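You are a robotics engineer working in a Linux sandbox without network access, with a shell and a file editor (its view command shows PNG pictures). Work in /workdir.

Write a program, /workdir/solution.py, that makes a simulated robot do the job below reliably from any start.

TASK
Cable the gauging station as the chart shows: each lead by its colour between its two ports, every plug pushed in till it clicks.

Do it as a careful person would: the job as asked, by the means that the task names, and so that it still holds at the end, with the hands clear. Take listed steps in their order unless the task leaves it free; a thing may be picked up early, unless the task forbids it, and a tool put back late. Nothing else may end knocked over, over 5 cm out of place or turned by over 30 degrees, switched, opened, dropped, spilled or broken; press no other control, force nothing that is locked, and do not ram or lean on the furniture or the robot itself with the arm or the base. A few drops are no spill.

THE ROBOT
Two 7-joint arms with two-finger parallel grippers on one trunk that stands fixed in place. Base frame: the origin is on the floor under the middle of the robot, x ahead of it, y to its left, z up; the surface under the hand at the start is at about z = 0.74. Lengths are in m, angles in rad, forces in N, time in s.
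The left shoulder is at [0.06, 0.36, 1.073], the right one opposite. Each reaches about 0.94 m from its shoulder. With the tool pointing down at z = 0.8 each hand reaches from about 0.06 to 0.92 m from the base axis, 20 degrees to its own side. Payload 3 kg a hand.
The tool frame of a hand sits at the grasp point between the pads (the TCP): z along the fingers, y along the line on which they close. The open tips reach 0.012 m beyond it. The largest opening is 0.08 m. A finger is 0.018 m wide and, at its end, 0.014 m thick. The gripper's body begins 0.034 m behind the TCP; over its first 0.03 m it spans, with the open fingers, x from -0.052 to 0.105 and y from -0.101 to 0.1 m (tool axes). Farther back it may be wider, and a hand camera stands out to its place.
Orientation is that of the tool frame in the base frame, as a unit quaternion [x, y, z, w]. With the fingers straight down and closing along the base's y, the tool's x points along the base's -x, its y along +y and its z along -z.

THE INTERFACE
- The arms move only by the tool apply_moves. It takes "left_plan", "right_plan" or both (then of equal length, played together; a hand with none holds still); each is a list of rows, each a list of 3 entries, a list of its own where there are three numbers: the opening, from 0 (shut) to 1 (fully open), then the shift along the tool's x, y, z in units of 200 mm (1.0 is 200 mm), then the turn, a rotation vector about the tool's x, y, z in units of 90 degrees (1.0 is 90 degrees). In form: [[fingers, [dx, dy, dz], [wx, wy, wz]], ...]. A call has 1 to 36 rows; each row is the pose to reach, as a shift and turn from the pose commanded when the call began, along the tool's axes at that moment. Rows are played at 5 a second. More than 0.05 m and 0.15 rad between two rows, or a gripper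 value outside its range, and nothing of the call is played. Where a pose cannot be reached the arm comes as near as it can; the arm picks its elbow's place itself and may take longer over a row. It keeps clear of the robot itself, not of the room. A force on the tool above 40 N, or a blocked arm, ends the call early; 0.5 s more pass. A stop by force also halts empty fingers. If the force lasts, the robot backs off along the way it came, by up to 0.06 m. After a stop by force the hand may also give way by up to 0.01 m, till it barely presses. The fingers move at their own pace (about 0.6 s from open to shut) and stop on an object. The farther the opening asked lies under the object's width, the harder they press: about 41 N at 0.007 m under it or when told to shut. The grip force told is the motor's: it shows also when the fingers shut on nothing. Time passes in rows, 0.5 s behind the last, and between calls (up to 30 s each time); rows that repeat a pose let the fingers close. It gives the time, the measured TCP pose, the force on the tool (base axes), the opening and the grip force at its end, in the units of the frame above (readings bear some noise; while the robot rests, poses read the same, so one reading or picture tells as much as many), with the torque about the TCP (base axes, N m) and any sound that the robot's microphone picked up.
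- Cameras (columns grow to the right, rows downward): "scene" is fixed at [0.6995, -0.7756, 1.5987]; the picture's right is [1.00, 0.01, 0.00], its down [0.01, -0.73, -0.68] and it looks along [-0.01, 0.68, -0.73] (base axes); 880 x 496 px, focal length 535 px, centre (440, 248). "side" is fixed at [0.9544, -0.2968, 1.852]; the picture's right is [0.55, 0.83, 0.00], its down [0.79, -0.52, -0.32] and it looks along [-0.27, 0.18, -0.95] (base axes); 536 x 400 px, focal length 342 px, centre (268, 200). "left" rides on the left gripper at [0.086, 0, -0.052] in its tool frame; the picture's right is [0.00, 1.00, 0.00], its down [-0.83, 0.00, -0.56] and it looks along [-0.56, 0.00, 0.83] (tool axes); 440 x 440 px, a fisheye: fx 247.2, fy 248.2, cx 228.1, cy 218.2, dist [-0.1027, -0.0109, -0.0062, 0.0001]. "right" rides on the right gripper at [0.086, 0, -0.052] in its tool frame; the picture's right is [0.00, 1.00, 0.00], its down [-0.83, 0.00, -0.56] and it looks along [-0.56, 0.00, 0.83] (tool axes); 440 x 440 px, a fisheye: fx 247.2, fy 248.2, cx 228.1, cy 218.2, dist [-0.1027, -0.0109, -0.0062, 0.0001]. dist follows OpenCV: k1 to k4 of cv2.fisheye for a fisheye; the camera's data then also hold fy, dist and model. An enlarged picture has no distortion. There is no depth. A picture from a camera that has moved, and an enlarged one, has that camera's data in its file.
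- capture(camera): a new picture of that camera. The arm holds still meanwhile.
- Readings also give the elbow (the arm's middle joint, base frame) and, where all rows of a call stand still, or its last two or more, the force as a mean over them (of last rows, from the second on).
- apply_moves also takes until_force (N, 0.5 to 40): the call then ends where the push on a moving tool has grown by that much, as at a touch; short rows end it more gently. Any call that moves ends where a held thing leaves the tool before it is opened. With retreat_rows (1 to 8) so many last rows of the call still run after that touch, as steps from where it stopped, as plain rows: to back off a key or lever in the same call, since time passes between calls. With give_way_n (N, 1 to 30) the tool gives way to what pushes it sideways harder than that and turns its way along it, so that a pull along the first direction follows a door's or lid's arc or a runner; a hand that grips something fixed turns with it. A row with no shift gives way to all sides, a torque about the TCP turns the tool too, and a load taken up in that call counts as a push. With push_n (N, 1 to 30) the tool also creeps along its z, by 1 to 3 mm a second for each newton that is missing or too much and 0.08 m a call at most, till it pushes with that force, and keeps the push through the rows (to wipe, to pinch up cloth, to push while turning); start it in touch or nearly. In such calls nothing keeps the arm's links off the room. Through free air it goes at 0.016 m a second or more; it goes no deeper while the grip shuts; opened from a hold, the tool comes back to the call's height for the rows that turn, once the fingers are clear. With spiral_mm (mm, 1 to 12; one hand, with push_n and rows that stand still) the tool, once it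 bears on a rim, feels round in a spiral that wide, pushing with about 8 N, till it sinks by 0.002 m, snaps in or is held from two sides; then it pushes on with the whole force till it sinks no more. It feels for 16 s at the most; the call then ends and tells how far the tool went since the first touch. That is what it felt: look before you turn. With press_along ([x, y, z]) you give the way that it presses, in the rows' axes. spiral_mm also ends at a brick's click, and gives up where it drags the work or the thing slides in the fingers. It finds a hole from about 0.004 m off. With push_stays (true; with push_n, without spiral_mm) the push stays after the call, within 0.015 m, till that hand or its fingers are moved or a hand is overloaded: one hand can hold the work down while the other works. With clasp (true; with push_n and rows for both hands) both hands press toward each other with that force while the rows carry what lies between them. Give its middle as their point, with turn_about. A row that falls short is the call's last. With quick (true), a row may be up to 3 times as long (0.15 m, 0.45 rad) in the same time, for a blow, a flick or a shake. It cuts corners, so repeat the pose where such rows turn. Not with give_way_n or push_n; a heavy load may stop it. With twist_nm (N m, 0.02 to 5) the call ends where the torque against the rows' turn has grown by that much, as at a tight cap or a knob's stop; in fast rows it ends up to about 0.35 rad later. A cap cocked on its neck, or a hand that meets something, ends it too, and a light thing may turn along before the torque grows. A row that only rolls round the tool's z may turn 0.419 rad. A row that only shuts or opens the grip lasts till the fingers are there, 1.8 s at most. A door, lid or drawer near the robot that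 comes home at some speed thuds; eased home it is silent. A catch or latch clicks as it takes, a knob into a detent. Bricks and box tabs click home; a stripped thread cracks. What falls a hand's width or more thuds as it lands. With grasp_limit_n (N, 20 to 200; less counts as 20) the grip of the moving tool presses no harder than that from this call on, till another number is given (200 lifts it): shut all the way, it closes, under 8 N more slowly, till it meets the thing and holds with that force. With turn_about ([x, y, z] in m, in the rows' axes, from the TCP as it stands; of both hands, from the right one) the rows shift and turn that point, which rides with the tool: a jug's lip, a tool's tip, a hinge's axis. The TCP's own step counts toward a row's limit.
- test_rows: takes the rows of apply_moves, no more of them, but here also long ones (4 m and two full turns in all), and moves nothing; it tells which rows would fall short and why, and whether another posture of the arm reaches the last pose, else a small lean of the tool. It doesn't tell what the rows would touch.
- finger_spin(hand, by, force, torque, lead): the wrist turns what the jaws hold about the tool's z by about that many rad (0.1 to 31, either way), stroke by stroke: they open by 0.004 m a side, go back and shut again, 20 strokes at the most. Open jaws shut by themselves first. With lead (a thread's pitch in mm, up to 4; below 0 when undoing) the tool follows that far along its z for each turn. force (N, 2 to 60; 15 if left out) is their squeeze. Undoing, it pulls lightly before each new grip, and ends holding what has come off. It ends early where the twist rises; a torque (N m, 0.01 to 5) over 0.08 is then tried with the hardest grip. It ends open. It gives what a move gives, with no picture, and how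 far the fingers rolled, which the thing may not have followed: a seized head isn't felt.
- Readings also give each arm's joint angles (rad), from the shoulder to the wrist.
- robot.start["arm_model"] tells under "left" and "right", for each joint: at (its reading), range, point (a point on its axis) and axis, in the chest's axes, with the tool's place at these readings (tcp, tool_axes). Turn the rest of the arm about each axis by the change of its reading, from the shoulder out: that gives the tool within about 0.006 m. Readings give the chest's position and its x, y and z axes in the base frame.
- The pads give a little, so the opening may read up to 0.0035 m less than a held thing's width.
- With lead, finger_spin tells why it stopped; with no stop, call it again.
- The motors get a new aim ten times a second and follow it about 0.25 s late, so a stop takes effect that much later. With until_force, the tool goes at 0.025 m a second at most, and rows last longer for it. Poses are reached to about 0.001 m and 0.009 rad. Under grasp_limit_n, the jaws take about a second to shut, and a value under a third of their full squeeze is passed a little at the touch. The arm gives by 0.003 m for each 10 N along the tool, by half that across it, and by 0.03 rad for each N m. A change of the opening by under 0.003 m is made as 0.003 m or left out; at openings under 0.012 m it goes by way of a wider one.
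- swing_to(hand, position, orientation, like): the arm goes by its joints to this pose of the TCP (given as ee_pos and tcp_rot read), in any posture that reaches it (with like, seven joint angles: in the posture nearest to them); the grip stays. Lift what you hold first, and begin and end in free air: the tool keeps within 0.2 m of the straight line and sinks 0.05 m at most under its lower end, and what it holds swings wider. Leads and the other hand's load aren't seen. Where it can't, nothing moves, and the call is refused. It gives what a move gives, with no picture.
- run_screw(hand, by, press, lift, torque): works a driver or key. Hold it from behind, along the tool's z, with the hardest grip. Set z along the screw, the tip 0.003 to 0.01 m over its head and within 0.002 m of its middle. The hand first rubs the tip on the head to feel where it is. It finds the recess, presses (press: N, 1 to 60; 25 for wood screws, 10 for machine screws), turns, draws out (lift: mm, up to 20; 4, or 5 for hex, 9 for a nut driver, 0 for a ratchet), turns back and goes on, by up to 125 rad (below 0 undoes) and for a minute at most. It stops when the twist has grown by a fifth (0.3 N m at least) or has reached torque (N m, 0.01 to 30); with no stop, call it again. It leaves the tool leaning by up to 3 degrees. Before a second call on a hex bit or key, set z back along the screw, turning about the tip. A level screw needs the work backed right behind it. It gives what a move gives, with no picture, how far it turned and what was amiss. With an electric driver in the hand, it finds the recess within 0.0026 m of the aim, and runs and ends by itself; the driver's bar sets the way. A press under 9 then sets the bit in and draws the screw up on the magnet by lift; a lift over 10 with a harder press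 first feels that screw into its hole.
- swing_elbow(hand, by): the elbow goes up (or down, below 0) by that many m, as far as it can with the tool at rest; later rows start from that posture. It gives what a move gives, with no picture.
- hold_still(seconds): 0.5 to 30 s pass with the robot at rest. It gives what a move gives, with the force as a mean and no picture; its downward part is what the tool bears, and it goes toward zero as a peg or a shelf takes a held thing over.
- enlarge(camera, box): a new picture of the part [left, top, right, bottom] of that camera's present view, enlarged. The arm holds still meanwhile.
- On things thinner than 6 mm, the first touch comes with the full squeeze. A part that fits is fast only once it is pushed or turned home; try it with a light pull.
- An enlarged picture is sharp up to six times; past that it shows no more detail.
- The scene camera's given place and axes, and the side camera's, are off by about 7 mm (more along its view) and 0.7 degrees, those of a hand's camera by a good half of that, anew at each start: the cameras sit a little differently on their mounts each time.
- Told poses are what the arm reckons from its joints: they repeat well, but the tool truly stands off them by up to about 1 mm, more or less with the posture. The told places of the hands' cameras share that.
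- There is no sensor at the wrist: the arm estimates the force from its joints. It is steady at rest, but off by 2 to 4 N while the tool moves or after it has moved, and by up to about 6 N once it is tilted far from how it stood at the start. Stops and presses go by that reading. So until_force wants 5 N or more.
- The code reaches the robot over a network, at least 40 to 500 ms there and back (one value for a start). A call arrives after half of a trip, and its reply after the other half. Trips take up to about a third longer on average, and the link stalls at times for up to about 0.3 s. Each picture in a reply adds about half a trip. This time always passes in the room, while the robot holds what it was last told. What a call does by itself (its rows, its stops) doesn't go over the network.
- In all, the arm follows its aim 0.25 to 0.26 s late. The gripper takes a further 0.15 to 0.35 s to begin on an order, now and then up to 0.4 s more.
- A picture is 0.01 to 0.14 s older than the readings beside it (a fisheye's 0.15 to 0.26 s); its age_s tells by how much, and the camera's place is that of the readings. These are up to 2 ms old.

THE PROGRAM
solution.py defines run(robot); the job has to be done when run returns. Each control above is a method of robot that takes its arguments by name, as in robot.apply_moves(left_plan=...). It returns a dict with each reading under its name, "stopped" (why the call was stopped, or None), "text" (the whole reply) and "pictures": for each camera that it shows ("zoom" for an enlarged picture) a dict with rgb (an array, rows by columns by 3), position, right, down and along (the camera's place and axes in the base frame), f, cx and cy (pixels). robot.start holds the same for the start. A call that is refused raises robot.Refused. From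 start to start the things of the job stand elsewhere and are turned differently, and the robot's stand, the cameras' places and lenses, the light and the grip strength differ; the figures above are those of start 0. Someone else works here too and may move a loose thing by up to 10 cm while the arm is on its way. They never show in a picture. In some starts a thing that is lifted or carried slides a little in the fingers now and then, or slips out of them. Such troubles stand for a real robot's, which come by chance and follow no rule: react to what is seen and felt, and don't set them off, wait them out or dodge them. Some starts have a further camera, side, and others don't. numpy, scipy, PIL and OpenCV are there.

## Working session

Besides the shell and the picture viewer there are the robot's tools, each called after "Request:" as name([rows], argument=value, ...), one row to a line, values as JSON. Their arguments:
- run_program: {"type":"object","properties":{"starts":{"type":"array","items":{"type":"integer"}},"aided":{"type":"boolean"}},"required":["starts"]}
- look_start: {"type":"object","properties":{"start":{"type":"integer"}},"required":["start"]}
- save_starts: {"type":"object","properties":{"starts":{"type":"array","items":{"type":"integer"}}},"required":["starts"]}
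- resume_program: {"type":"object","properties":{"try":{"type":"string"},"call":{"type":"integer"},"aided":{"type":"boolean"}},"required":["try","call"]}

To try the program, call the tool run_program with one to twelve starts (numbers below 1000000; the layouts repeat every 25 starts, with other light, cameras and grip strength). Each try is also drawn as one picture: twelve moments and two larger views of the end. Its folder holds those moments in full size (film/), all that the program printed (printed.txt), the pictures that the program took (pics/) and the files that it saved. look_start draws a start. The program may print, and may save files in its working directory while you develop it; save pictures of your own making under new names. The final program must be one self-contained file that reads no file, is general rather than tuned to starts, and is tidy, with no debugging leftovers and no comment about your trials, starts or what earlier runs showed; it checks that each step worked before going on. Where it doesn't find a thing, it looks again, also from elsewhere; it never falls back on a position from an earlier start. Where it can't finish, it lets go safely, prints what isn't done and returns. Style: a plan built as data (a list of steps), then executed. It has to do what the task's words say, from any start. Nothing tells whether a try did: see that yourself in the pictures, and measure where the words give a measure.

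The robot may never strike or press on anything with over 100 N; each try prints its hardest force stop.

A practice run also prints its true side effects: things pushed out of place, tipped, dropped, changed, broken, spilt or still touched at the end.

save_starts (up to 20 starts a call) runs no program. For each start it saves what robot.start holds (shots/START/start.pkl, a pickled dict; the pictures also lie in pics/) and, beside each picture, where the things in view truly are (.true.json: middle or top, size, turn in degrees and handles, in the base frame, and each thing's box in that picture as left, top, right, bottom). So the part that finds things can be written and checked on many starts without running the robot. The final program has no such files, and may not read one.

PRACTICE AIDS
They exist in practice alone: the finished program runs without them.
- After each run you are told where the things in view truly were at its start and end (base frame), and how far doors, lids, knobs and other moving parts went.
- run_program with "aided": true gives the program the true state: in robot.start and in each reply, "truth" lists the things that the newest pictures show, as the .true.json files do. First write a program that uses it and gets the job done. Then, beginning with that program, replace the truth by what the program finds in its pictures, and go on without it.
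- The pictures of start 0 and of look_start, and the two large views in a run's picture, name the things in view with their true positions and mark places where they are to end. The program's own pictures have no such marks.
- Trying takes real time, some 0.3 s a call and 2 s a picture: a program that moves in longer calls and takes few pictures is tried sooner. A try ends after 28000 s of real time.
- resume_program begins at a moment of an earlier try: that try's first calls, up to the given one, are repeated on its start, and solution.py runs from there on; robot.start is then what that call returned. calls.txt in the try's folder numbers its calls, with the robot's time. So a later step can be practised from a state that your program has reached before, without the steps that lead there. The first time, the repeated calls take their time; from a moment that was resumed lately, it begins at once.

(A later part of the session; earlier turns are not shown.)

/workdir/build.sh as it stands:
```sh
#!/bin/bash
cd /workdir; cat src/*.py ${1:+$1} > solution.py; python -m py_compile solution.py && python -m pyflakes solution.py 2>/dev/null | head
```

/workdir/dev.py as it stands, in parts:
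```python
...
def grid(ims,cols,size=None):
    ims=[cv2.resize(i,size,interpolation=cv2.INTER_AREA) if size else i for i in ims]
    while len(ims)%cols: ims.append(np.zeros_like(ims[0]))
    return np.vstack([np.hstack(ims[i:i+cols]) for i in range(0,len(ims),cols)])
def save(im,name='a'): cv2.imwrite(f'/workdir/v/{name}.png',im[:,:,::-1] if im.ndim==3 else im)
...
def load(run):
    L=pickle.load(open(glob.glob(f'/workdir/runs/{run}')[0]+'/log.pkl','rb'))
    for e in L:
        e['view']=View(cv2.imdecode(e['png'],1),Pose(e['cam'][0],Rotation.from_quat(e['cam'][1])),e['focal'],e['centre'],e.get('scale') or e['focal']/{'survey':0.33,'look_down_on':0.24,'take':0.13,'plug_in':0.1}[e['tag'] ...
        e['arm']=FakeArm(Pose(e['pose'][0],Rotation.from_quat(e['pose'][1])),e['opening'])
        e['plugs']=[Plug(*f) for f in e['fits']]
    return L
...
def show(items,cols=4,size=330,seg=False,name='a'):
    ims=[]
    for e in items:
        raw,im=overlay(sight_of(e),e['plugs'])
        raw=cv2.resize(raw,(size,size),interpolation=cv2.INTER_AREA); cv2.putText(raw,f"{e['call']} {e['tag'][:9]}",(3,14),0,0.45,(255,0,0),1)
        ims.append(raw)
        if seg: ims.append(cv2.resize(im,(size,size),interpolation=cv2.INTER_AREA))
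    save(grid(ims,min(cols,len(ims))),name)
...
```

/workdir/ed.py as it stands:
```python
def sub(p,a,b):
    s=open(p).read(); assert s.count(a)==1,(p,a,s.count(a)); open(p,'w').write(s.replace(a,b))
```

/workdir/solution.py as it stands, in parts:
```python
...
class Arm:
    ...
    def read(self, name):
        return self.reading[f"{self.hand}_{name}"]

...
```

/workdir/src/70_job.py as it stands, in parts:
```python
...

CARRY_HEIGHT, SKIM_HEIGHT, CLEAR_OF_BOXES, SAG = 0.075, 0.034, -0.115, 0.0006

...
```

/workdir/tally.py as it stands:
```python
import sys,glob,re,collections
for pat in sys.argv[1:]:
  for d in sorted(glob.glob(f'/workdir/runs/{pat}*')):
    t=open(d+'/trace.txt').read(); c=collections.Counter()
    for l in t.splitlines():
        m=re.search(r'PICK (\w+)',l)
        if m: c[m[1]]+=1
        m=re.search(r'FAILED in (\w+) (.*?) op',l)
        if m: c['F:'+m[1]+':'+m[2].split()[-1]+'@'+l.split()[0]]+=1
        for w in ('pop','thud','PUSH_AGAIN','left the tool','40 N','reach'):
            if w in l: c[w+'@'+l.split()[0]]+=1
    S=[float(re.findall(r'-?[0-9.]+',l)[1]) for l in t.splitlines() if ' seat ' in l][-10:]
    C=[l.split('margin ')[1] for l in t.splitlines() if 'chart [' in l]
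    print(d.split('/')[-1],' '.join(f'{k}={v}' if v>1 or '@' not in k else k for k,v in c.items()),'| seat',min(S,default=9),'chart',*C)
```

```bash
cd /workdir && python tally.py 030 && for r in 118 143; do grep "seat \|PUSH\|went: .*F" runs/030_start$r/trace.txt | grep -v snap | tail -14 | cut -c1-110; done; cat > a.py <<'E'
from dev import *
it=[]
for r in ['030_start118','030_start143']:
    L=load(r); it+=[e for e in L if e['tag']=='survey'][-1:]+[e for e in L if e['tag']=='inspect'][-4:-2]
show(it,cols=3,size=480)
E
python a.py
```

```text
030_start107 plug_in=10 shift=2 F:carry:up@280 PUSH_AGAIN@343 | seat -0.1 chart 0.32 0.19
030_start111 plug_in=12 F:grasp:plug@211 F:grasp:plug@251 shift=1 sweep=1 PUSH_AGAIN@363 PUSH_AGAIN@372 | seat 0.1 chart 0.33 0.21
030_start112 plug_in=11 left the tool@158 F:carry:up@158 shift=1 left the tool@299 F:carry:up@299 | seat 0.0 chart 0.34 0.18
030_start113 plug_in=12 left the tool@217 F:carry:up@217 shift=2 F:grasp:something@298 | seat 0.1 chart 0.32 0.21
030_start114 plug_in=11 F:grasp:something@93 sweep=1 shift=2 PUSH_AGAIN@377 | seat -0.1 chart 0.35 0.20
030_start118 plug_in=10 sweep=2 shift=2 PUSH_AGAIN@354 | seat 0.2 chart 0.31 0.17
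030_start120 plug_in=11 F:grasp:something@69 sweep=1 | seat -0.3 chart 0.33 0.12
030_start123 plug_in=10 shift=3 F:carry:up@284 PUSH_AGAIN@350 PUSH_AGAIN@359 | seat 0.1 chart 0.32 0.20
030_start143 plug_in=12 sweep=2 shift=2 left the tool@247 F:carry:up@247 F:plug_in:fingers@324 | seat 0.2 chart 0.32 0.19
030_start96 plug_in=10 PUSH_AGAIN@285 PUSH_AGAIN@294 PUSH_AGAIN@305 | seat -0.6 chart 0.34 0.19
030_start97 sweep=2 plug_in=11 F:grasp:something@176 shift=1 reach@272 | seat 0.4 chart 0.34 0.19
030_start99 plug_in=10 | seat 0.0 chart 0.34 0.20
354   seat green [0.3 0.1 0.0] [0.92 0.  ]
354   seat black [1.5 0.0 0.0] [0.91 0.  ]
354 PUSH_AGAIN RUN-OUT blue[-20.3 204.5 34.1] y0 t0.0
362    !  went: [0.0007, 0.0002, 0.0003] F [-5. -0. -1.]
369   seat red [0.2 -3.1 0.0] [0.91 0.  ]
369   seat yellow [0.9 -0.2 0.0] [0.98 0.  ]
369   seat blue [1.1 -0.2 0.0] [0.96 0.  ]
371   seat yellow [0.9 0.4 0.0] [0.97 0.  ]
371   seat blue [0.9 0.4 0.0] [0.96 0.  ]
371   seat red [0.7 1.5 0.0] [0.97 0.  ]
374   seat green [1.1 0.0 0.0] [0.92 0.  ]
374   seat black [1.8 -0.4 0.0] [0.86 0.  ]
376   seat green [0.2 0.4 0.0] [0.91 0.  ]
376   seat black [1.3 0.2 0.0] [0.9 0. ]
365    ! row 3: sank went: [0.0089, 0.0011, 0.0031] F [-1. -0. -0.]
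379   seat red [0.4 -2.3 0.0] [0.91 0.  ]
379   seat yellow [0.2 -2.7 0.0] [0.93 0.  ]
379   seat blue [1.2 0.1 0.0] [0.94 0.  ]
381   seat yellow [0.8 0.5 0.0] [0.97 0.  ]
381   seat blue [0.5 1.6 0.0] [0.95 0.  ]
381   seat red [0.8 0.8 0.0] [0.97 0.  ]
384   seat green [1.4 0.3 0.0] [0.94 0.  ]
384   seat black [1.0 0.1 0.0] [0.95 0.  ]
386   seat green [1.1 0.1 0.0] [0.93 0.  ]
386   seat black [1.2 0.1 0.0] [0.95 0.  ]
```

View /workdir/v/a.png

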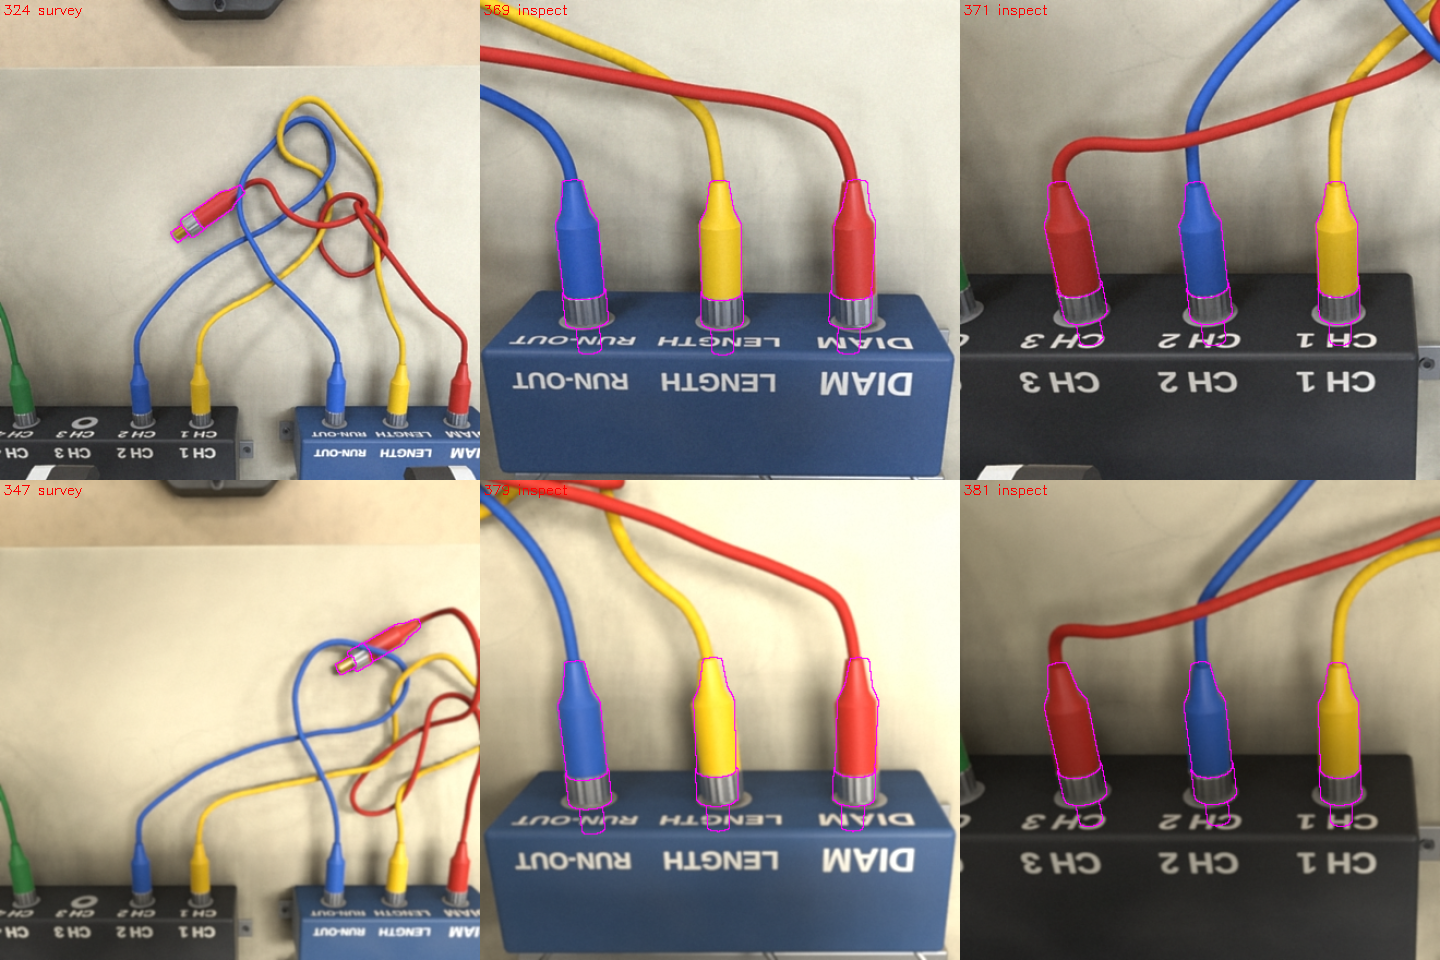

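```bash
cd /workdir && cat src/30_station.py src/45_chart.py
```

```text
# --------------------------------------------------------------------------------------- finding the ports

def ring_match(view, centre, half_width, half_height, pitch):
    """How much each point of an upright patch looks like the middle of a port's ring."""
    def span(half):
        return np.arange(-round(half / pitch), round(half / pitch) + 1) * pitch

    margin = RING_RADII[1] + 0.0025
    points = lattice(centre, np.outer(span(half_height + margin), Z), np.outer(span(half_width + margin), Y))
    patch = view.sample(view.rgb.min(axis=2).astype(np.float32), points)
    radius = np.hypot(*np.meshgrid(span(margin), span(margin)))
    ring = ((radius > RING_RADII[0]) & (radius < RING_RADII[1])).astype(np.float32)
    score = cv2.matchTemplate(patch, cv2.GaussianBlur(ring, (0, 0), 0.0006 / pitch), cv2.TM_CCOEFF_NORMED)
    cut = len(ring) // 2
    return score, points[cut:-cut, cut:-cut]


def spot_rings(view):
    """Places of ring-like marks at the ports' height, with the boxes' fronts taken to face the robot."""
    ahead = view.on_level(np.array(view.rgb.shape[1::-1]) / 2, PORT_HEIGHT)
    rings = []
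    for depth in np.arange(-0.15, 0.151, 0.03):
        score, points = ring_match(view, ahead + depth * X, 0.26, 0.03, 0.001)
        peaks = (score > 0.68) & (score == ndimage.maximum_filter(score, 15))
        rings += zip(score[peaks], view.on_level(view.project(points[peaks]), PORT_HEIGHT))
    kept = []
    for _, point in sorted(rings, key=lambda ring: -ring[0]):
        if all(np.linalg.norm(point - other) > 0.015 for other in kept):
            kept.append(point)
    return np.array(kept).reshape(-1, 3)


def match_port_row(rings):
    """The station's pose that puts most ports on the rings, or None if no pose stands out."""
    ports = np.array([port_point(name) for name in PORTS])
    fits = []
    for first in rings:
        for second in rings:
            along = second - first
            if along[1] < 0.08 or abs(along[0]) > 0.6 * along[1]:
                continue
            turn = Rotation.from_rotvec(np.arctan2(-along[0], along[1]) * Z)
            for port in ports:
                pose = Pose(first - turn.apply(port), turn)
                gaps = np.linalg.norm(pose.apply(ports)[:, None] - rings, axis=2).min(axis=0)
                fits.append((np.maximum(0.0, 1.0 - (gaps / 0.018) ** 2).sum(), pose))
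    if not fits:
        return None
    score, best = max(fits, key=lambda fit: fit[0])
    rival = max([other for other, pose in fits if np.linalg.norm(pose.p - best.p) > 0.03], default=0.0)
    return best if score > 4.0 and score > rival + 0.7 else None


def ring_pixel(view, name, reach):
    """Where the view shows the middle of this port's ring, or None."""
    pitch = 0.0004
    score, points = ring_match(view, port_point(name), reach, reach, pitch)
    row, column = np.unravel_index(score.argmax(), score.shape)
    if score.max() < 0.78 or min(row, column) == 0 or max(row, column) == len(score) - 1:
        return None

    def vertex(before, at, after):
        return pitch * (after - before) / (2 * (2 * at - before - after))

    return view.project(points[row, column] + vertex(*score[row - 1:row + 2, column]) * Z
                        + vertex(*score[row, column - 1:column + 2]) * Y)


def calibrate(arm, pictures, reach):
    """Fits the station's pose and the camera's seat on the hand to the rings in the pictures. True if they fit."""
    sightings = [(picture, port_point(name), pixel) for picture in pictures for name in PORTS
                 for pixel in [ring_pixel(arm.view_of(picture), name, reach)] if pixel is not None]
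    if len(sightings) < 2 * len(pictures):
        return False
    spread = np.array([0.005, 0.005, 0.007, 0.007, 0.007, 0.007])

    def misses(values):
        arm.station = level_pose(*values[:4])
        arm.mount_error = Pose(values[4:7], Rotation.from_rotvec(values[7:]))
        errors = [arm.view_of(picture).project(point) - pixel for picture, point, pixel in sightings]
        return np.r_[np.ravel(errors) / 0.5, values[4:] / spread, (values[2] - BENCH_HEIGHT) / 0.002]

    start = np.r_[arm.station.p, arm.station.r.as_rotvec()[2], arm.mount_error.p, arm.mount_error.r.as_rotvec()]
    fit = least_squares(misses, start, loss="soft_l1", x_scale=0.001)
    return np.median(np.abs(misses(fit.x))) < 2.0


def find_station(arm):
    """Finds the row of ports from above, then measures it closely from several sides."""
    for forward, sideways in [(0.42, 0.16), (0.42, 0.03), (0.42, 0.3), (0.32, 0.1), (0.52, 0.1), (0.4, -0.1)]:
        arm.station = level_pose(0.0, 0.0, BENCH_HEIGHT, 0.0)
        arm.mount_error = level_pose(0.0, 0.0, 0.0, 0.0)
        camera = np.array([forward, arm.side * sideways, 0.32])
        arm.move(arm.pose_for_camera(camera, attitude(pitch=0.33)), opening=FULL_OPENING, rest=2)
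        pictures = [arm.enlarge((0.0, 0.0), 0.55)]
        found = match_port_row(spot_rings(arm.view_of(pictures[0])))
        if found is None:
            continue
        arm.station = arm.station @ found
        if not calibrate(arm, pictures, 0.016):
            continue
        for sideways, distance, yaw, pitch in [(0.15, 0.28, 0.0, -0.1), (0.1, 0.24, -0.6, 0.1), (0.2, 0.24, 0.6, 0.1),
                                               (0.25, 0.19, 0.0, 0.45), (0.05, 0.19, 0.0, 0.1)]:
            target = np.array([0.0, arm.side * sideways, PORT_HEIGHT])
            arm.move(arm.pose_looking_at(target, distance, attitude(yaw, pitch)), rest=2)
            pictures.append(arm.enlarge((0.0, 0.0), 0.5))
        if calibrate(arm, pictures, 0.012) and calibrate(arm, pictures, 0.003):
            return
    raise Failed("the station's ports were not found")


# --------------------------------------------------------------------------------------- reading the chart

# Places on the chart are given as (across, row): across is 0 and 1 at the left and right ends of the bars.
CHART_COLUMNS = [((-0.95, -0.16), -0.1, [port for port in PORTS if port not in READOUT_PORTS]),
                 ((1.16, 1.78), 0.0, READOUT_PORTS)]
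CHART_DISTANCE = 0.45


def bar_ends(share, scale):
    """The middles of the thick ends of the chart's bar in that colour, or None. The picture is upside down."""
    count, labels, sizes, _ = cv2.connectedComponentsWithStats((share > 0.5).astype(np.uint8))
    for label in sorted(range(1, count), key=lambda label: -sizes[label, cv2.CC_STAT_AREA]):
        width = sizes[label, cv2.CC_STAT_WIDTH]
        if 0.11 < width / scale < 0.25:
            pixels = np.argwhere(labels == label)[:, ::-1]
            across = (pixels[:, 0].max() - pixels[:, 0]) / width
            left, middle, right = (pixels[np.abs(across - at) < 0.085] for at in (0.08, 0.5, 0.92))
            if min(len(left), len(right)) > 1.3 * len(middle):
                return [left.mean(axis=0), right.mean(axis=0)]
    return None


def find_chart(view):
    """The colours of the chart's rows, and a function that turns places on it into points in line with them."""
    shares = colour_shares(view.rgb, np.zeros(view.rgb.shape[:2], bool), view.scale, 0.48)
    bars = {colour: bar_ends(shares[colour], view.scale) for colour in HUES}
    if not all(bars.values()):
        raise Failed("the chart's bars were not found")
    order = sorted(bars, key=lambda colour: -np.mean(bars[colour], axis=0)[1])
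    for black_row in range(len(COLOURS)):
        colours = order[:black_row] + ["black"] + order[black_row:]
        places = np.array([[(0.0, colours.index(colour)), (1.0, colours.index(colour))] for colour in order])
        pixels = np.array([bars[colour] for colour in order])
        mapping = cv2.findHomography(places.reshape(-1, 2), pixels.reshape(-1, 2))[0]

        def points(places):
            tangents = (cv2.perspectiveTransform(places, mapping) - view.centre) / view.focal
            return view.pose.p + CHART_DISTANCE * np.insert(tangents, 2, 1.0, axis=-1) @ view.pose.r.as_matrix().T

        black = points(np.array([[(across, black_row) for across in (-0.03, 0.03, 0.97, 1.03)]], float))
        misfit = np.abs(cv2.perspectiveTransform(places, mapping) - pixels).max() / view.scale
        if misfit < 0.003 and view.sample(shares["black"], black).min() > 0.5:
            return colours, points
    raise Failed("the chart's rows were not found")


def word_shape(ink):
    """A line of capitals and its last letter, each at a standard size and with zero mean and unit length."""
    _, labels, sizes, _ = cv2.connectedComponentsWithStats(ink.astype(np.uint8))
    left, top, _, height, _ = sizes.T
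    letters = (top > 0) & (top + height < len(ink))
    if not letters.any():
        raise Failed("a word is missing on the chart")
    letters &= height > 0.7 * height[letters].max()
    parts = []
    for mask, size in [(letters[labels], (64, 16)), (labels == (left * letters).argmax(), (12, 16))]:
        x, y, width, height = cv2.boundingRect(mask.astype(np.uint8))
        part = cv2.resize(ink[y:y + height, x:x + width].astype(np.float32), size, interpolation=cv2.INTER_AREA)
        part = cv2.GaussianBlur(part, (0, 0), 1.0) - part.mean()
        parts.append(part.ravel() / max(np.linalg.norm(part), 1e-6))
    return parts


def likeness(shape, name):
    """How much a word's shape is like that name, from -1 to 1."""
    models = [word_shape(cv2.putText(np.zeros((120, 600), np.uint8), name, (20, 90), font, 2.5, 255, 7) > 127)
              for font in (cv2.FONT_HERSHEY_SIMPLEX, cv2.FONT_HERSHEY_COMPLEX)]
    word, last = np.max([[part @ other for part, other in zip(shape, model)] for model in models], axis=0)
    return (word + 2 * last) / 3


def read_column(view, points, span, offset, names):
    """For each row of a column of the chart, its likeness to each of the names."""
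    grey, table = view.rgb.mean(axis=2).astype(np.float32), []
    for row in range(len(COLOURS)):
        grid = np.meshgrid(np.arange(*span, 0.004), row + offset + np.arange(-0.45, 0.45, 0.015))
        strip = view.sample(grey, points(np.stack(grid, axis=-1)))
        paper = cv2.dilate(strip, np.ones((25, 25), np.uint8))
        shape = word_shape(strip < 0.68 * paper)
        table.append([likeness(shape, name) for name in names])
    return np.array(table)


def read_chart(arm):
    """The two ports of each lead, as the chart on its easel shows them."""
    for sideways, yaw in [(-0.3, -0.1), (-0.3, -0.35), (-0.22, -0.2), (-0.38, -0.25), (-0.15, 0.0), (-0.45, -0.3)]:
        target = np.array([0.24, sideways, 0.14])
        arm.move(arm.pose_looking_at(target, CHART_DISTANCE, attitude(yaw, 0.55)), opening=FULL_OPENING, rest=2)
        try:
            colours, points = find_chart(arm.look(target, 0.27))
            columns = []
            for span, offset, names in CHART_COLUMNS:
                view = arm.look(points(np.array([[(np.mean(span), 2.0)]]))[0, 0], 0.125)
                table = read_column(view, points, span, offset, names)
                rows, picks = linear_sum_assignment(table, maximize=True)
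                if table[rows, picks].min() < 0.45 or (table.argmax(axis=1) != picks).sum() > 1:
                    raise Failed("the chart's words are unclear")
                columns.append([names[pick] for pick in picks])
            return dict(zip(colours, zip(*columns)))
        except Failed as failure:
            print(f"Trying again: {failure}.")
    raise Failed("the chart could not be read")
```

```bash
cd /workdir && ./build.sh && awk 'length>120{print FILENAME": "FNR}' solution.py; wc -l solution.py; grep -n "open(\|pickle\|truth\|imwrite\|time\.\|TODO\|debug" solution.py; python - <<'E'
import ast,re,collections
s=open('/workdir/solution.py').read(); t=ast.parse(s)
names=collections.Counter(re.findall(r'[A-Za-z_][A-Za-z_0-9]*',s))
defs=[n.name for n in ast.walk(t) if isinstance(n,(ast.FunctionDef,ast.ClassDef))]+[x.id for n in t.body if isinstance(n,ast.Assign) for tg in n.targets for x in ast.walk(tg) if isinstance(x,ast.Name)]
print('unused',[d for d in defs if names[d]<2])
for f in ast.walk(t):
    if isinstance(f,ast.FunctionDef):
        st={x.id for x in ast.walk(f) if isinstance(x,ast.Name) and isinstance(x.ctx,ast.Store)}|{a.arg for a in f.args.args}
        ld={x.id for x in ast.walk(f) if isinstance(x,ast.Name) and isinstance(x.ctx,ast.Load)}
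        u=st-ld-{'_','self'}
        if u: print(f.name,u)
E
```

```text
1502 solution.py
unused ['__matmul__']
```

```bash
cd /workdir && cat > a.py <<'E'
from ed import sub
sub('src/70_job.py','''CARRY_HEIGHT, SKIM_HEIGHT, CLEAR_OF_BOXES, SAG =''','''# The hand's height when it carries a plug and when it skims over cords, the x from which on it is clear of the
# boxes, and how far above the port's middle a held plug is aimed.
CARRY_HEIGHT, SKIM_HEIGHT, CLEAR_OF_BOXES, SAG =''')
E
python a.py && ./build.sh && cp -r src src_final1 && cp solution.py solution_final1.py && tail -22 solution.py && md5sum solution.py
```

```text
                print(f"Not done: clearing the {arm.hand} hand, as {failure}.")


STAGES = [("finding the ports with the right hand", Job.locate, "right"),
          ("reading the chart", Job.make_plan, "right"),
          ("finding the ports with the left hand", Job.locate, "left"),
          ("connecting the leads", Job.connect, 24)]


def run(robot):
    job = Job(robot)
    for name, stage, argument in STAGES:
        try:
            stage(job, argument)
        except Failed as failure:
            print(f"Not done: {name}, as {failure}.")
            break
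    job.withdraw()
    for step in job.plan:
        print(f"Not done: the {step.colour} lead is not in {step.port}.")
    if job.doubtful:
        print(f"Not checked: whether the plugs in {', '.join(job.doubtful)} are still fully home.")
ec8e9406d570256decd839791fd10276  solution.py
```

Request:
run_program(starts=[1000,2002,3004,4006,5008,6010,7012,8014,9016,10018,11020,12022])

```text
start 1000: the program ran to its end; ended at 662 s after 279 calls; force stops 0; side effects: none; picture: runs/031_start1000/film.png
truly, at the start (base frame, m): red lead middle [0.627, 0.198, 0.743]; red plug middle [0.579, 0.06, 0.747], turned 22.0 degrees; red plug middle [0.617, 0.079, 0.747], turned 24.0 degrees; yellow lead middle [0.711, 0.324, 0.743]; yellow plug middle [0.694, 0.174, 0.747], turned -1.0 degrees; yellow plug middle [0.736, 0.175, 0.747], turned -1.0 degrees; blue lead middle [0.551, 0.351, 0.743]; blue plug middle [0.565, 0.2, 0.747], turned 11.0 degrees; blue plug middle [0.606, 0.21, 0.747], turned 9.0 degrees; green lead middle [0.579, -0.189, 0.743]; green plug middle [0.564, -0.038, 0.747], turned -5.0 degrees; green plug middle [0.606, -0.04, 0.747], turned -5.0 degrees; black lead middle [0.696, -0.242, 0.743]; black plug middle [0.695, -0.09, 0.747], turned -10.0 degrees; black plug middle [0.737, -0.096, 0.747], turned -10.0 degrees
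truly, at the end (base frame, m): red lead middle [0.698, 0.195, 0.761]; red plug middle [0.76, 0.335, 0.774], turned -177.0 degrees; red plug middle [0.76, 0.03, 0.774], turned 81.0 degrees; yellow lead middle [0.643, 0.252, 0.755]; yellow plug middle [0.76, 0.126, 0.774], turned -89.0 degrees; yellow plug middle [0.76, 0.285, 0.774], turned -91.0 degrees; blue lead middle [0.632, 0.152, 0.756]; blue plug middle [0.76, 0.235, 0.774], turned 88.0 degrees; blue plug middle [0.76, 0.078, 0.774], turned 94.0 degrees; green lead middle [0.626, -0.097, 0.755]; green plug middle [0.76, -0.175, 0.774], turned -153.0 degrees; green plug middle [0.76, -0.018, 0.774], turned -91.0 degrees; black lead middle [0.622, -0.18, 0.757]; black plug middle [0.76, -0.066, 0.774], turned 77.0 degrees; black plug middle [0.76, -0.295, 0.774], turned -90.0 degrees

start 2002: the program ran to its end; ended at 939 s after 366 calls; force stops 0; side effects: none; picture: runs/031_start2002/film.png
truly, at the start (base frame, m): red lead middle [0.634, 0.248, 0.744]; red plug middle [0.614, 0.096, 0.747], turned 11.0 degrees; red plug middle [0.654, 0.106, 0.747], turned 12.0 degrees; yellow lead middle [0.74, 0.259, 0.743]; yellow plug middle [0.7, 0.116, 0.747], turned -16.0 degrees; yellow plug middle [0.74, 0.106, 0.747], turned -16.0 degrees; blue lead middle [0.64, 0.376, 0.743]; blue plug middle [0.571, 0.242, 0.747], turned -22.0 degrees; blue plug middle [0.61, 0.228, 0.747], turned -21.0 degrees; green lead middle [0.654, -0.13, 0.743]; green plug middle [0.687, -0.021, 0.747], turned 17.0 degrees; green plug middle [0.727, -0.008, 0.747], turned 15.0 degrees; black lead middle [0.712, -0.291, 0.743]; black plug middle [0.676, -0.144, 0.747], turned 0.0 degrees; black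 plug middle [0.718, -0.14, 0.747], turned 3.0 degrees
truly, at the end (base frame, m): red lead middle [0.654, 0.183, 0.757]; red plug middle [0.76, 0.03, 0.774], turned 62.0 degrees; red plug middle [0.76, 0.335, 0.774], turned 65.0 degrees; yellow lead middle [0.651, 0.241, 0.755]; yellow plug middle [0.76, 0.285, 0.774], turned -87.0 degrees; yellow plug middle [0.76, 0.126, 0.774], turned -90.0 degrees; blue lead middle [0.627, 0.182, 0.755]; blue plug middle [0.76, 0.235, 0.774], turned -40.0 degrees; blue plug middle [0.76, 0.078, 0.774], turned 95.0 degrees; green lead middle [0.646, -0.034, 0.756]; green plug middle [0.76, -0.018, 0.774], turned -92.0 degrees; green plug middle [0.76, -0.174, 0.774], turned -106.0 degrees; black lead middle [0.691, -0.219, 0.76]; black plug middle [0.76, -0.065, 0.774], turned 89.0 degrees; black plug middle [0.76, -0.295, 0.774], turned -90.0 degrees

start 3004: the program ran to its end; ended at 682 s after 309 calls; force stops 0; side effects: none; picture: runs/031_start3004/film.png
truly, at the start (base frame, m): red lead middle [0.699, 0.078, 0.748]; red plug middle [0.619, -0.048, 0.747], turned -29.0 degrees; red plug middle [0.657, -0.066, 0.747], turned -26.0 degrees; yellow lead middle [0.656, 0.184, 0.743]; yellow plug middle [0.677, 0.035, 0.747], turned 10.0 degrees; yellow plug middle [0.718, 0.046, 0.747], turned 15.0 degrees; blue lead middle [0.542, 0.223, 0.743]; blue plug middle [0.567, 0.074, 0.747], turned 15.0 degrees; blue plug middle [0.607, 0.087, 0.747], turned 15.0 degrees; green lead middle [0.589, -0.316, 0.743]; green plug middle [0.587, -0.165, 0.747], turned -10.0 degrees; green plug middle [0.629, -0.171, 0.747], turned -10.0 degrees; black lead middle [0.675, -0.296, 0.743]; black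 plug middle [0.687, -0.146, 0.747], turned -15.0 degrees; black plug middle [0.728, -0.155, 0.747], turned -15.0 degrees
truly, at the end (base frame, m): red lead middle [0.653, 0.1, 0.759]; red plug middle [0.76, -0.069, 0.774], turned -89.0 degrees; red plug middle [0.76, 0.235, 0.774], turned -90.0 degrees; yellow lead middle [0.629, 0.129, 0.753]; yellow plug middle [0.76, 0.026, 0.774], turned 68.0 degrees; yellow plug middle [0.76, 0.185, 0.774], turned -72.0 degrees; blue lead middle [0.634, 0.086, 0.757]; blue plug middle [0.76, 0.135, 0.774], turned -30.0 degrees; blue plug middle [0.76, -0.022, 0.774], turned -91.0 degrees; green lead middle [0.626, -0.197, 0.755]; green plug middle [0.76, -0.275, 0.774], turned 100.0 degrees; green plug middle [0.76, -0.118, 0.774], turned -13.0 degrees; black lead middle [0.622, -0.281, 0.757]; black plug middle [0.76, -0.166, 0.774], turned 158.0 degrees; black plug middle [0.76, -0.395, 0.774], turned -91.0 degrees

start 4006: the program ran to its end; ended at 931 s after 429 calls; force stops 0; side effects: none; picture: runs/031_start4006/film.png
truly, at the start (base frame, m): red lead middle [0.661, 0.245, 0.744]; red plug middle [0.618, 0.104, 0.747], turned -4.0 degrees; red plug middle [0.659, 0.089, 0.747], turned -13.0 degrees; yellow lead middle [0.669, 0.332, 0.746]; yellow plug middle [0.714, 0.189, 0.748], turned 108.0 degrees; yellow plug middle [0.753, 0.206, 0.747], turned 23.0 degrees; blue lead middle [0.573, 0.408, 0.743]; blue plug middle [0.542, 0.271, 0.747], turned 3.0 degrees; blue plug middle [0.583, 0.249, 0.747], turned -4.0 degrees; green lead middle [0.547, -0.257, 0.743]; green plug middle [0.553, -0.106, 0.747], turned -13.0 degrees; green plug middle [0.594, -0.114, 0.747], turned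 -13.0 degrees; black lead middle [0.682, -0.238, 0.743]; black plug middle [0.687, -0.087, 0.747], turned -12.0 degrees; black plug middle [0.728, -0.094, 0.747], turned -12.0 degrees
truly, at the end (base frame, m): red lead middle [0.659, 0.186, 0.768]; red plug middle [0.76, 0.03, 0.773], turned 20.0 degrees; red plug middle [0.76, 0.335, 0.774], turned -105.0 degrees; yellow lead middle [0.628, 0.202, 0.759]; yellow plug middle [0.76, 0.285, 0.773], turned -79.0 degrees; yellow plug middle [0.76, 0.127, 0.775], turned -165.0 degrees; blue lead middle [0.624, 0.175, 0.757]; blue plug middle [0.76, 0.235, 0.774], turned 10.0 degrees; blue plug middle [0.76, 0.078, 0.774], turned 51.0 degrees; green lead middle [0.67, -0.167, 0.769]; green plug middle [0.76, -0.175, 0.775], turned -7.0 degrees; green plug middle [0.76, -0.019, 0.773], turned -88.0 degrees; black lead middle [0.627, -0.179, 0.755]; black plug middle [0.76, -0.066, 0.774], turned -43.0 degrees; black plug middle [0.76, -0.294, 0.774], turned -92.0 degrees
Trying again: no loose plug is within reach.

start 5008: the program ran to its end; ended at 677 s after 282 calls; force stops 0; side effects: none; picture: runs/031_start5008/film.png
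truly, at the start (base frame, m): red lead middle [0.675, 0.21, 0.743]; red plug middle [0.666, 0.076, 0.747], turned -21.0 degrees; red plug middle [0.706, 0.063, 0.747], turned -20.0 degrees; yellow lead middle [0.735, 0.31, 0.743]; yellow plug middle [0.706, 0.162, 0.747], turned -18.0 degrees; yellow plug middle [0.748, 0.16, 0.747], turned -6.0 degrees; blue lead middle [0.539, 0.277, 0.742]; blue plug middle [0.596, 0.137, 0.747], turned 29.0 degrees; blue plug middle [0.632, 0.158, 0.747], turned 28.0 degrees; green lead middle [0.544, -0.181, 0.743]; green plug middle [0.559, -0.031, 0.747], turned -17.0 degrees; green plug middle [0.6, -0.04, 0.747], turned -16.0 degrees; black lead middle [0.657, -0.164, 0.743]; black plug middle [0.687, -0.016, 0.747], turned -22.0 degrees; black plug middle [0.727, -0.03, 0.747], turned -22.0 degrees
truly, at the end (base frame, m): red lead middle [0.663, 0.176, 0.759]; red plug middle [0.76, 0.335, 0.774], turned 90.0 degrees; red plug middle [0.76, 0.03, 0.774], turned -90.0 degrees; yellow lead middle [0.636, 0.191, 0.754]; yellow plug middle [0.76, 0.285, 0.774], turned -178.0 degrees; yellow plug middle [0.76, 0.126, 0.774], turned -78.0 degrees; blue lead middle [0.624, 0.17, 0.755]; blue plug middle [0.76, 0.235, 0.774], turned 77.0 degrees; blue plug middle [0.76, 0.078, 0.774], turned -45.0 degrees; green lead middle [0.626, -0.097, 0.755]; green plug middle [0.76, -0.175, 0.774], turned -91.0 degrees; green plug middle [0.76, -0.018, 0.774], turned 58.0 degrees; black lead middle [0.622, -0.181, 0.757]; black plug middle [0.76, -0.066, 0.774], turned 80.0 degrees; black plug middle [0.76, -0.295, 0.774], turned -90.0 degrees
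Trying again: no room for the fingers.

start 6010: the program ran to its end; ended at 644 s after 285 calls; force stops 0; side effects: none; picture: runs/031_start6010/film.png
truly, at the start (base frame, m): red lead middle [0.657, 0.202, 0.744]; red plug middle [0.655, 0.051, 0.747], turned 3.0 degrees; red plug middle [0.697, 0.055, 0.747], turned 3.0 degrees; yellow lead middle [0.665, 0.283, 0.746]; yellow plug middle [0.655, 0.13, 0.747], turned 11.0 degrees; yellow plug middle [0.695, 0.142, 0.747], turned 16.0 degrees; blue lead middle [0.637, 0.364, 0.743]; blue plug middle [0.577, 0.226, 0.747], turned -18.0 degrees; blue plug middle [0.617, 0.215, 0.747], turned -18.0 degrees; green lead middle [0.551, -0.294, 0.743]; green plug middle [0.59, -0.148, 0.747], turned -26.0 degrees; green plug middle [0.629, -0.164, 0.747], turned -27.0 degrees; black lead middle [0.671, -0.163, 0.743]; black plug middle [0.578, -0.041, 0.747], turned 14.0 degrees; black plug middle [0.618, -0.029, 0.747], turned 14.0 degrees
truly, at the end (base frame, m): red lead middle [0.669, 0.199, 0.763]; red plug middle [0.76, 0.03, 0.774], turned -52.0 degrees; red plug middle [0.76, 0.335, 0.775], turned -164.0 degrees; yellow lead middle [0.623, 0.235, 0.755]; yellow plug middle [0.76, 0.126, 0.774], turned 134.0 degrees; yellow plug middle [0.76, 0.285, 0.774], turned 47.0 degrees; blue lead middle [0.65, 0.202, 0.758]; blue plug middle [0.76, 0.235, 0.774], turned 39.0 degrees; blue plug middle [0.76, 0.078, 0.774], turned 54.0 degrees; green lead middle [0.616, -0.098, 0.755]; green plug middle [0.76, -0.018, 0.774], turned -88.0 degrees; green plug middle [0.76, -0.175, 0.774], turned 110.0 degrees; black lead middle [0.722, -0.211, 0.755]; black plug middle [0.76, -0.295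, 0.774], turned 30.0 degrees; black plug middle [0.76, -0.066, 0.774], turned -2.0 degrees

start 7012: the program ran to its end; ended at 1069 s after 460 calls; force stops 1, the hardest at 40 N; side effects: none; picture: runs/031_start7012/film.png
truly, at the start (base frame, m): red lead middle [0.658, 0.22, 0.743]; red plug middle [0.637, 0.07, 0.747], turned -2.0 degrees; red plug middle [0.679, 0.07, 0.747], turned -2.0 degrees; yellow lead middle [0.734, 0.1, 0.743]; yellow plug middle [0.668, -0.031, 0.747], turned -30.0 degrees; yellow plug middle [0.705, -0.05, 0.747], turned -30.0 degrees; blue lead middle [0.535, 0.141, 0.742]; blue plug middle [0.559, -0.008, 0.747], turned 16.0 degrees; blue plug middle [0.599, 0.004, 0.747], turned 15.0 degrees; green lead middle [0.568, -0.382, 0.743]; green plug middle [0.565, -0.231, 0.747], turned -9.0 degrees; green plug middle [0.606, -0.236, 0.747], turned -9.0 degrees; black lead middle [0.646, -0.345, 0.743]; black plug middle [0.66, -0.194, 0.747], turned -16.0 degrees; black plug middle [0.701, -0.204, 0.747], turned -16.0 degrees
truly, at the end (base frame, m): red lead middle [0.657, 0.083, 0.757]; red plug middle [0.76, 0.235, 0.774], turned -14.0 degrees; red plug middle [0.76, -0.07, 0.774], turned -87.0 degrees; yellow lead middle [0.712, 0.154, 0.758]; yellow plug middle [0.76, 0.026, 0.774], turned 90.0 degrees; yellow plug middle [0.76, 0.185, 0.774], turned -90.0 degrees; blue lead middle [0.626, 0.057, 0.755]; blue plug middle [0.76, 0.135, 0.773], turned 14.0 degrees; blue plug middle [0.76, -0.022, 0.774], turned -89.0 degrees; green lead middle [0.651, -0.258, 0.763]; green plug middle [0.76, -0.275, 0.774], turned -18.0 degrees; green plug middle [0.76, -0.119, 0.774], turned -88.0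 degrees; black lead middle [0.624, -0.277, 0.756]; black plug middle [0.76, -0.166, 0.774], turned 86.0 degrees; black plug middle [0.76, -0.394, 0.774], turned -91.0 degrees
Trying again: the left hand was held up.
Trying again: the left hand was held up.
Trying again: the fingers met something.

start 8014: the program ran to its end; ended at 881 s after 414 calls; force stops 0; side effects: none; picture: runs/031_start8014/film.png
truly, at the start (base frame, m): red lead middle [0.6, 0.237, 0.746]; red plug middle [0.573, 0.091, 0.747], turned -7.0 degrees; red plug middle [0.615, 0.087, 0.747], turned -9.0 degrees; yellow lead middle [0.669, 0.192, 0.743]; yellow plug middle [0.701, 0.045, 0.747], turned 18.0 degrees; yellow plug middle [0.741, 0.059, 0.747], turned 16.0 degrees; blue lead middle [0.628, 0.348, 0.744]; blue plug middle [0.578, 0.205, 0.747], turned -14.0 degrees; blue plug middle [0.62, 0.198, 0.747], turned 58.0 degrees; green lead middle [0.678, -0.178, 0.748]; green plug middle [0.595, -0.054, 0.747], turned 21.0 degrees; green plug middle [0.633, -0.035, 0.747], turned 24.0 degrees; black lead middle [0.644, -0.29, 0.743]; black plug middle [0.696, -0.148, 0.747], turned -32.0 degrees; black plug middle [0.733, -0.168, 0.747], turned -37.0 degrees
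truly, at the end (base frame, m): red lead middle [0.665, 0.182, 0.756]; red plug middle [0.76, 0.335, 0.774], turned -65.0 degrees; red plug middle [0.76, 0.03, 0.774], turned 60.0 degrees; yellow lead middle [0.628, 0.205, 0.756]; yellow plug middle [0.76, 0.285, 0.774], turned -87.0 degrees; yellow plug middle [0.76, 0.126, 0.774], turned -89.0 degrees; blue lead middle [0.649, 0.124, 0.758]; blue plug middle [0.76, 0.235, 0.774], turned 38.0 degrees; blue plug middle [0.76, 0.078, 0.774], turned 114.0 degrees; green lead middle [0.639, -0.13, 0.759]; green plug middle [0.76, -0.175, 0.774], turned -23.0 degrees; green plug middle [0.76, -0.018, 0.774], turned -90.0 degrees; black lead middle [0.642, -0.175, 0.759]; black plug middle [0.76, -0.295, 0.774], turned -94.0 degrees; black plug middle [0.76, -0.066, 0.774], turned -90.0 degrees
Trying again: the fingers met something.

start 9016: the program ran to its end; ended at 928 s after 370 calls; force stops 0; side effects: none; picture: runs/031_start9016/film.png
truly, at the start (base frame, m): red lead middle [0.68, 0.22, 0.744]; red plug middle [0.636, 0.077, 0.747], turned -12.0 degrees; red plug middle [0.677, 0.071, 0.747], turned -12.0 degrees; yellow lead middle [0.722, 0.379, 0.744]; yellow plug middle [0.704, 0.233, 0.747], turned -15.0 degrees; yellow plug middle [0.745, 0.225, 0.747], turned 1.0 degrees; blue lead middle [0.64, 0.344, 0.744]; blue plug middle [0.563, 0.212, 0.747], turned -29.0 degrees; blue plug middle [0.602, 0.199, 0.747], turned -26.0 degrees; green lead middle [0.553, -0.257, 0.743]; green plug middle [0.575, -0.107, 0.747], turned -19.0 degrees; green plug middle [0.615, -0.119, 0.747], turned -19.0 degrees; black lead middle [0.678, -0.272, 0.743]; black plug middle [0.705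, -0.124, 0.747], turned -21.0 degrees; black plug middle [0.745, -0.137, 0.747], turned -21.0 degrees
truly, at the end (base frame, m): red lead middle [0.635, 0.193, 0.757]; red plug middle [0.76, 0.03, 0.774], turned 68.0 degrees; red plug middle [0.76, 0.335, 0.774], turned -12.0 degrees; yellow lead middle [0.619, 0.22, 0.752]; yellow plug middle [0.76, 0.127, 0.773], turned -4.0 degrees; yellow plug middle [0.76, 0.285, 0.774], turned 0.0 degrees; blue lead middle [0.628, 0.166, 0.757]; blue plug middle [0.76, 0.235, 0.774], turned 0.0 degrees; blue plug middle [0.76, 0.078, 0.774], turned 139.0 degrees; green lead middle [0.626, -0.097, 0.755]; green plug middle [0.76, -0.175, 0.774], turned -80.0 degrees; green plug middle [0.76, -0.018, 0.774], turned -87.0 degrees; black lead middle [0.639, -0.179, 0.756]; black plug middle [0.76, -0.295, 0.774], turned -94.0 degrees; black plug middle [0.76, -0.066, 0.774], turned -92.0 degrees

start 10018: the program ran to its end; ended at 886 s after 362 calls; force stops 0; side effects: none; picture: runs/031_start10018/film.png
truly, at the start (base frame, m): red lead middle [0.673, 0.117, 0.745]; red plug middle [0.598, -0.012, 0.747], turned -21.0 degrees; red plug middle [0.628, -0.026, 0.748], turned 65.0 degrees; yellow lead middle [0.65, 0.121, 0.745]; yellow plug middle [0.694, -0.029, 0.747], turned 23.0 degrees; yellow plug middle [0.733, 0.001, 0.747], turned 15.0 degrees; blue lead middle [0.572, 0.245, 0.743]; blue plug middle [0.559, 0.092, 0.747], turned -3.0 degrees; blue plug middle [0.586, 0.099, 0.748], turned 82.0 degrees; green lead middle [0.527, -0.265, 0.741]; green plug middle [0.557, -0.117, 0.747], turned 0.0 degrees; green plug middle [0.597, -0.131, 0.747], turned -67.0 degrees; black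 lead middle [0.745, -0.362, 0.743]; black plug middle [0.71, -0.215, 0.747], turned 3.0 degrees; black plug middle [0.752, -0.211, 0.747], turned 3.0 degrees
truly, at the end (base frame, m): red lead middle [0.656, 0.099, 0.762]; red plug middle [0.76, -0.07, 0.774], turned -88.0 degrees; red plug middle [0.759, 0.234, 0.774], turned 27.0 degrees; yellow lead middle [0.625, 0.112, 0.755]; yellow plug middle [0.76, 0.026, 0.774], turned -87.0 degrees; yellow plug middle [0.76, 0.185, 0.774], turned -91.0 degrees; blue lead middle [0.637, 0.06, 0.756]; blue plug middle [0.76, 0.135, 0.774], turned -13.0 degrees; blue plug middle [0.76, -0.022, 0.774], turned -89.0 degrees; green lead middle [0.626, -0.197, 0.754]; green plug middle [0.76, -0.275, 0.774], turned 82.0 degrees; green plug middle [0.76, -0.118, 0.774], turned 69.0 degrees; black lead middle [0.637, -0.281, 0.758]; black plug middle [0.76, -0.395, 0.774], turned -91.0 degrees; black plug middle [0.76, -0.166, 0.774], turned 74.0 degrees
Trying again: no room for the fingers.

start 11020: the program ran to its end; ended at 1311 s after 548 calls; force stops 1, the hardest at 40 N; side effects: none; picture: runs/031_start11020/film.png
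truly, at the start (base frame, m): red lead middle [0.611, 0.208, 0.748]; red plug middle [0.619, 0.063, 0.747], turned 6.0 degrees; red plug middle [0.661, 0.067, 0.747], turned 3.0 degrees; yellow lead middle [0.744, 0.313, 0.743]; yellow plug middle [0.702, 0.167, 0.747], turned -11.0 degrees; yellow plug middle [0.743, 0.161, 0.747], turned -11.0 degrees; blue lead middle [0.613, 0.316, 0.743]; blue plug middle [0.561, 0.174, 0.747], turned -16.0 degrees; blue plug middle [0.602, 0.165, 0.747], turned -14.0 degrees; green lead middle [0.69, -0.177, 0.743]; green plug middle [0.658, -0.031, 0.747], turned 0.0 degrees; green plug middle [0.698, -0.024, 0.747], turned -2.0 degrees; black lead middle [0.717, -0.268, 0.744]; black plug middle [0.683, -0.126, 0.747], turned 5.0 degrees; black plug middle [0.728, -0.112, 0.747], turned -3.0 degrees
truly, at the end (base frame, m): red lead middle [0.639, 0.203, 0.757]; red plug middle [0.76, 0.03, 0.774], turned -86.0 degrees; red plug middle [0.76, 0.335, 0.774], turned -91.0 degrees; yellow lead middle [0.627, 0.209, 0.754]; yellow plug middle [0.76, 0.285, 0.774], turned -133.0 degrees; yellow plug middle [0.76, 0.126, 0.774], turned 37.0 degrees; blue lead middle [0.627, 0.159, 0.755]; blue plug middle [0.76, 0.235, 0.774], turned 10.0 degrees; blue plug middle [0.76, 0.078, 0.774], turned -76.0 degrees; green lead middle [0.632, -0.113, 0.758]; green plug middle [0.76, -0.175, 0.774], turned 91.0 degrees; green plug middle [0.76, -0.018, 0.774], turned -91.0 degrees; black lead middle [0.623, -0.18, 0.755]; black plug middle [0.76, -0.066, 0.774], turned 63.0 degrees; black plug middle [0.76, -0.295, 0.774], turned -81.0 degrees
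Trying again: the fingers met something.
Trying again: the plug did not click.
Trying again: the fingers don't hold the plug.

start 12022: the program ran to its end; ended at 777 s after 356 calls; force stops 0; side effects: none; picture: runs/031_start12022/film.png
truly, at the start (base frame, m): red lead middle [0.588, 0.316, 0.744]; red plug middle [0.554, 0.17, 0.747], turned -9.0 degrees; red plug middle [0.596, 0.167, 0.747], turned -9.0 degrees; yellow lead middle [0.713, 0.4, 0.743]; yellow plug middle [0.676, 0.255, 0.747], turned -13.0 degrees; yellow plug middle [0.721, 0.247, 0.747], turned -2.0 degrees; blue lead middle [0.643, 0.508, 0.743]; blue plug middle [0.617, 0.353, 0.747], turned -11.0 degrees; blue plug middle [0.663, 0.364, 0.747], turned -6.0 degrees; green lead middle [0.739, -0.027, 0.744]; green plug middle [0.7, 0.107, 0.747], turned 24.0 degrees; green plug middle [0.738, 0.126, 0.747], turned 23.0 degrees; black lead middle [0.713, -0.159, 0.743]; black plug middle [0.675, -0.013, 0.747], turned 4.0 degrees; black plug middle [0.717, -0.008, 0.747], turned 3.0 degrees
truly, at the end (base frame, m): red lead middle [0.662, 0.282, 0.76]; red plug middle [0.76, 0.435, 0.774], turned 33.0 degrees; red plug middle [0.76, 0.13, 0.774], turned 83.0 degrees; yellow lead middle [0.619, 0.307, 0.755]; yellow plug middle [0.76, 0.226, 0.774], turned 82.0 degrees; yellow plug middle [0.76, 0.385, 0.774], turned -86.0 degrees; blue lead middle [0.619, 0.278, 0.757]; blue plug middle [0.76, 0.178, 0.774], turned 115.0 degrees; blue plug middle [0.76, 0.335, 0.774], turned 75.0 degrees; green lead middle [0.633, -0.004, 0.755]; green plug middle [0.76, -0.075, 0.774], turned -96.0 degrees; green plug middle [0.76, 0.082, 0.775], turned -81.0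 degrees; black lead middle [0.639, -0.078, 0.757]; black plug middle [0.76, -0.195, 0.774], turned 103.0 degrees; black plug middle [0.76, 0.034, 0.774], turned -91.0 degrees
Trying again: the right hand was held up.
```

```bash
cd /workdir && ls runs/031_start7012 && head -c 600 runs/031_start7012/calls.txt; echo; grep -c . runs/031_start7012/calls.txt; grep -il "left the tool\|pop\|thud\|limit at" runs/031*/*.txt; grep -h -i "left the tool\|pop\|thud\|limit at" runs/031*/calls.txt | cut -c1-200; ls runs/031_start7012/pics | tail -8; cat > a.py <<'E'
from dev import *
ims=[]
for d in sorted(glob.glob('runs/031*'),key=lambda d:int(d.split('start')[1])):
    z=sorted(glob.glob(d+'/pics/*zoom*.png'),key=lambda f:int(f.split('/')[-1].split('_')[0]))[-4:]
    if not z: print('none',d); continue
    ims+=[cv2.resize(cv2.imread(f)[::-1,::-1,::-1],(200,200),interpolation=cv2.INTER_AREA) for f in z]
if ims: save(grid(ims,8))
E
python a.py
```

```text
calls.txt
film
film.png
pics
printed.txt
solution.py
1 3.1 s apply_moves
2 5.2 s apply_moves
3 5.4 s enlarge
4 8.1 s apply_moves
5 8.2 s enlarge
6 10.4 s apply_moves
7 10.5 s enlarge
8 13.6 s apply_moves
9 13.7 s enlarge
10 16.0 s apply_moves
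11 16.1 s enlarge
12 18.4 s apply_moves
13 18.5 s enlarge
14 22.3 s apply_moves
15 22.4 s enlarge
16 22.6 s enlarge
17 22.8 s enlarge
18 25.5 s apply_moves
19 29.5 s apply_moves
20 29.6 s enlarge
21 32.4 s apply_moves
22 32.5 s enlarge
23 34.8 s apply_moves
24 34.9 s enlarge
25 38.0 s apply_moves
26 38.1 s enlarge
27 40.4 s apply_moves
28 40.5 s enlarge
29 42.8 s apply_moves
30 42.9 s enlarge
31 45.1 s appl
460
508_zoom.json
508_zoom.png
510_zoom.json
510_zoom.png
513_zoom.json
513_zoom.png
515_zoom.json
515_zoom.png
```

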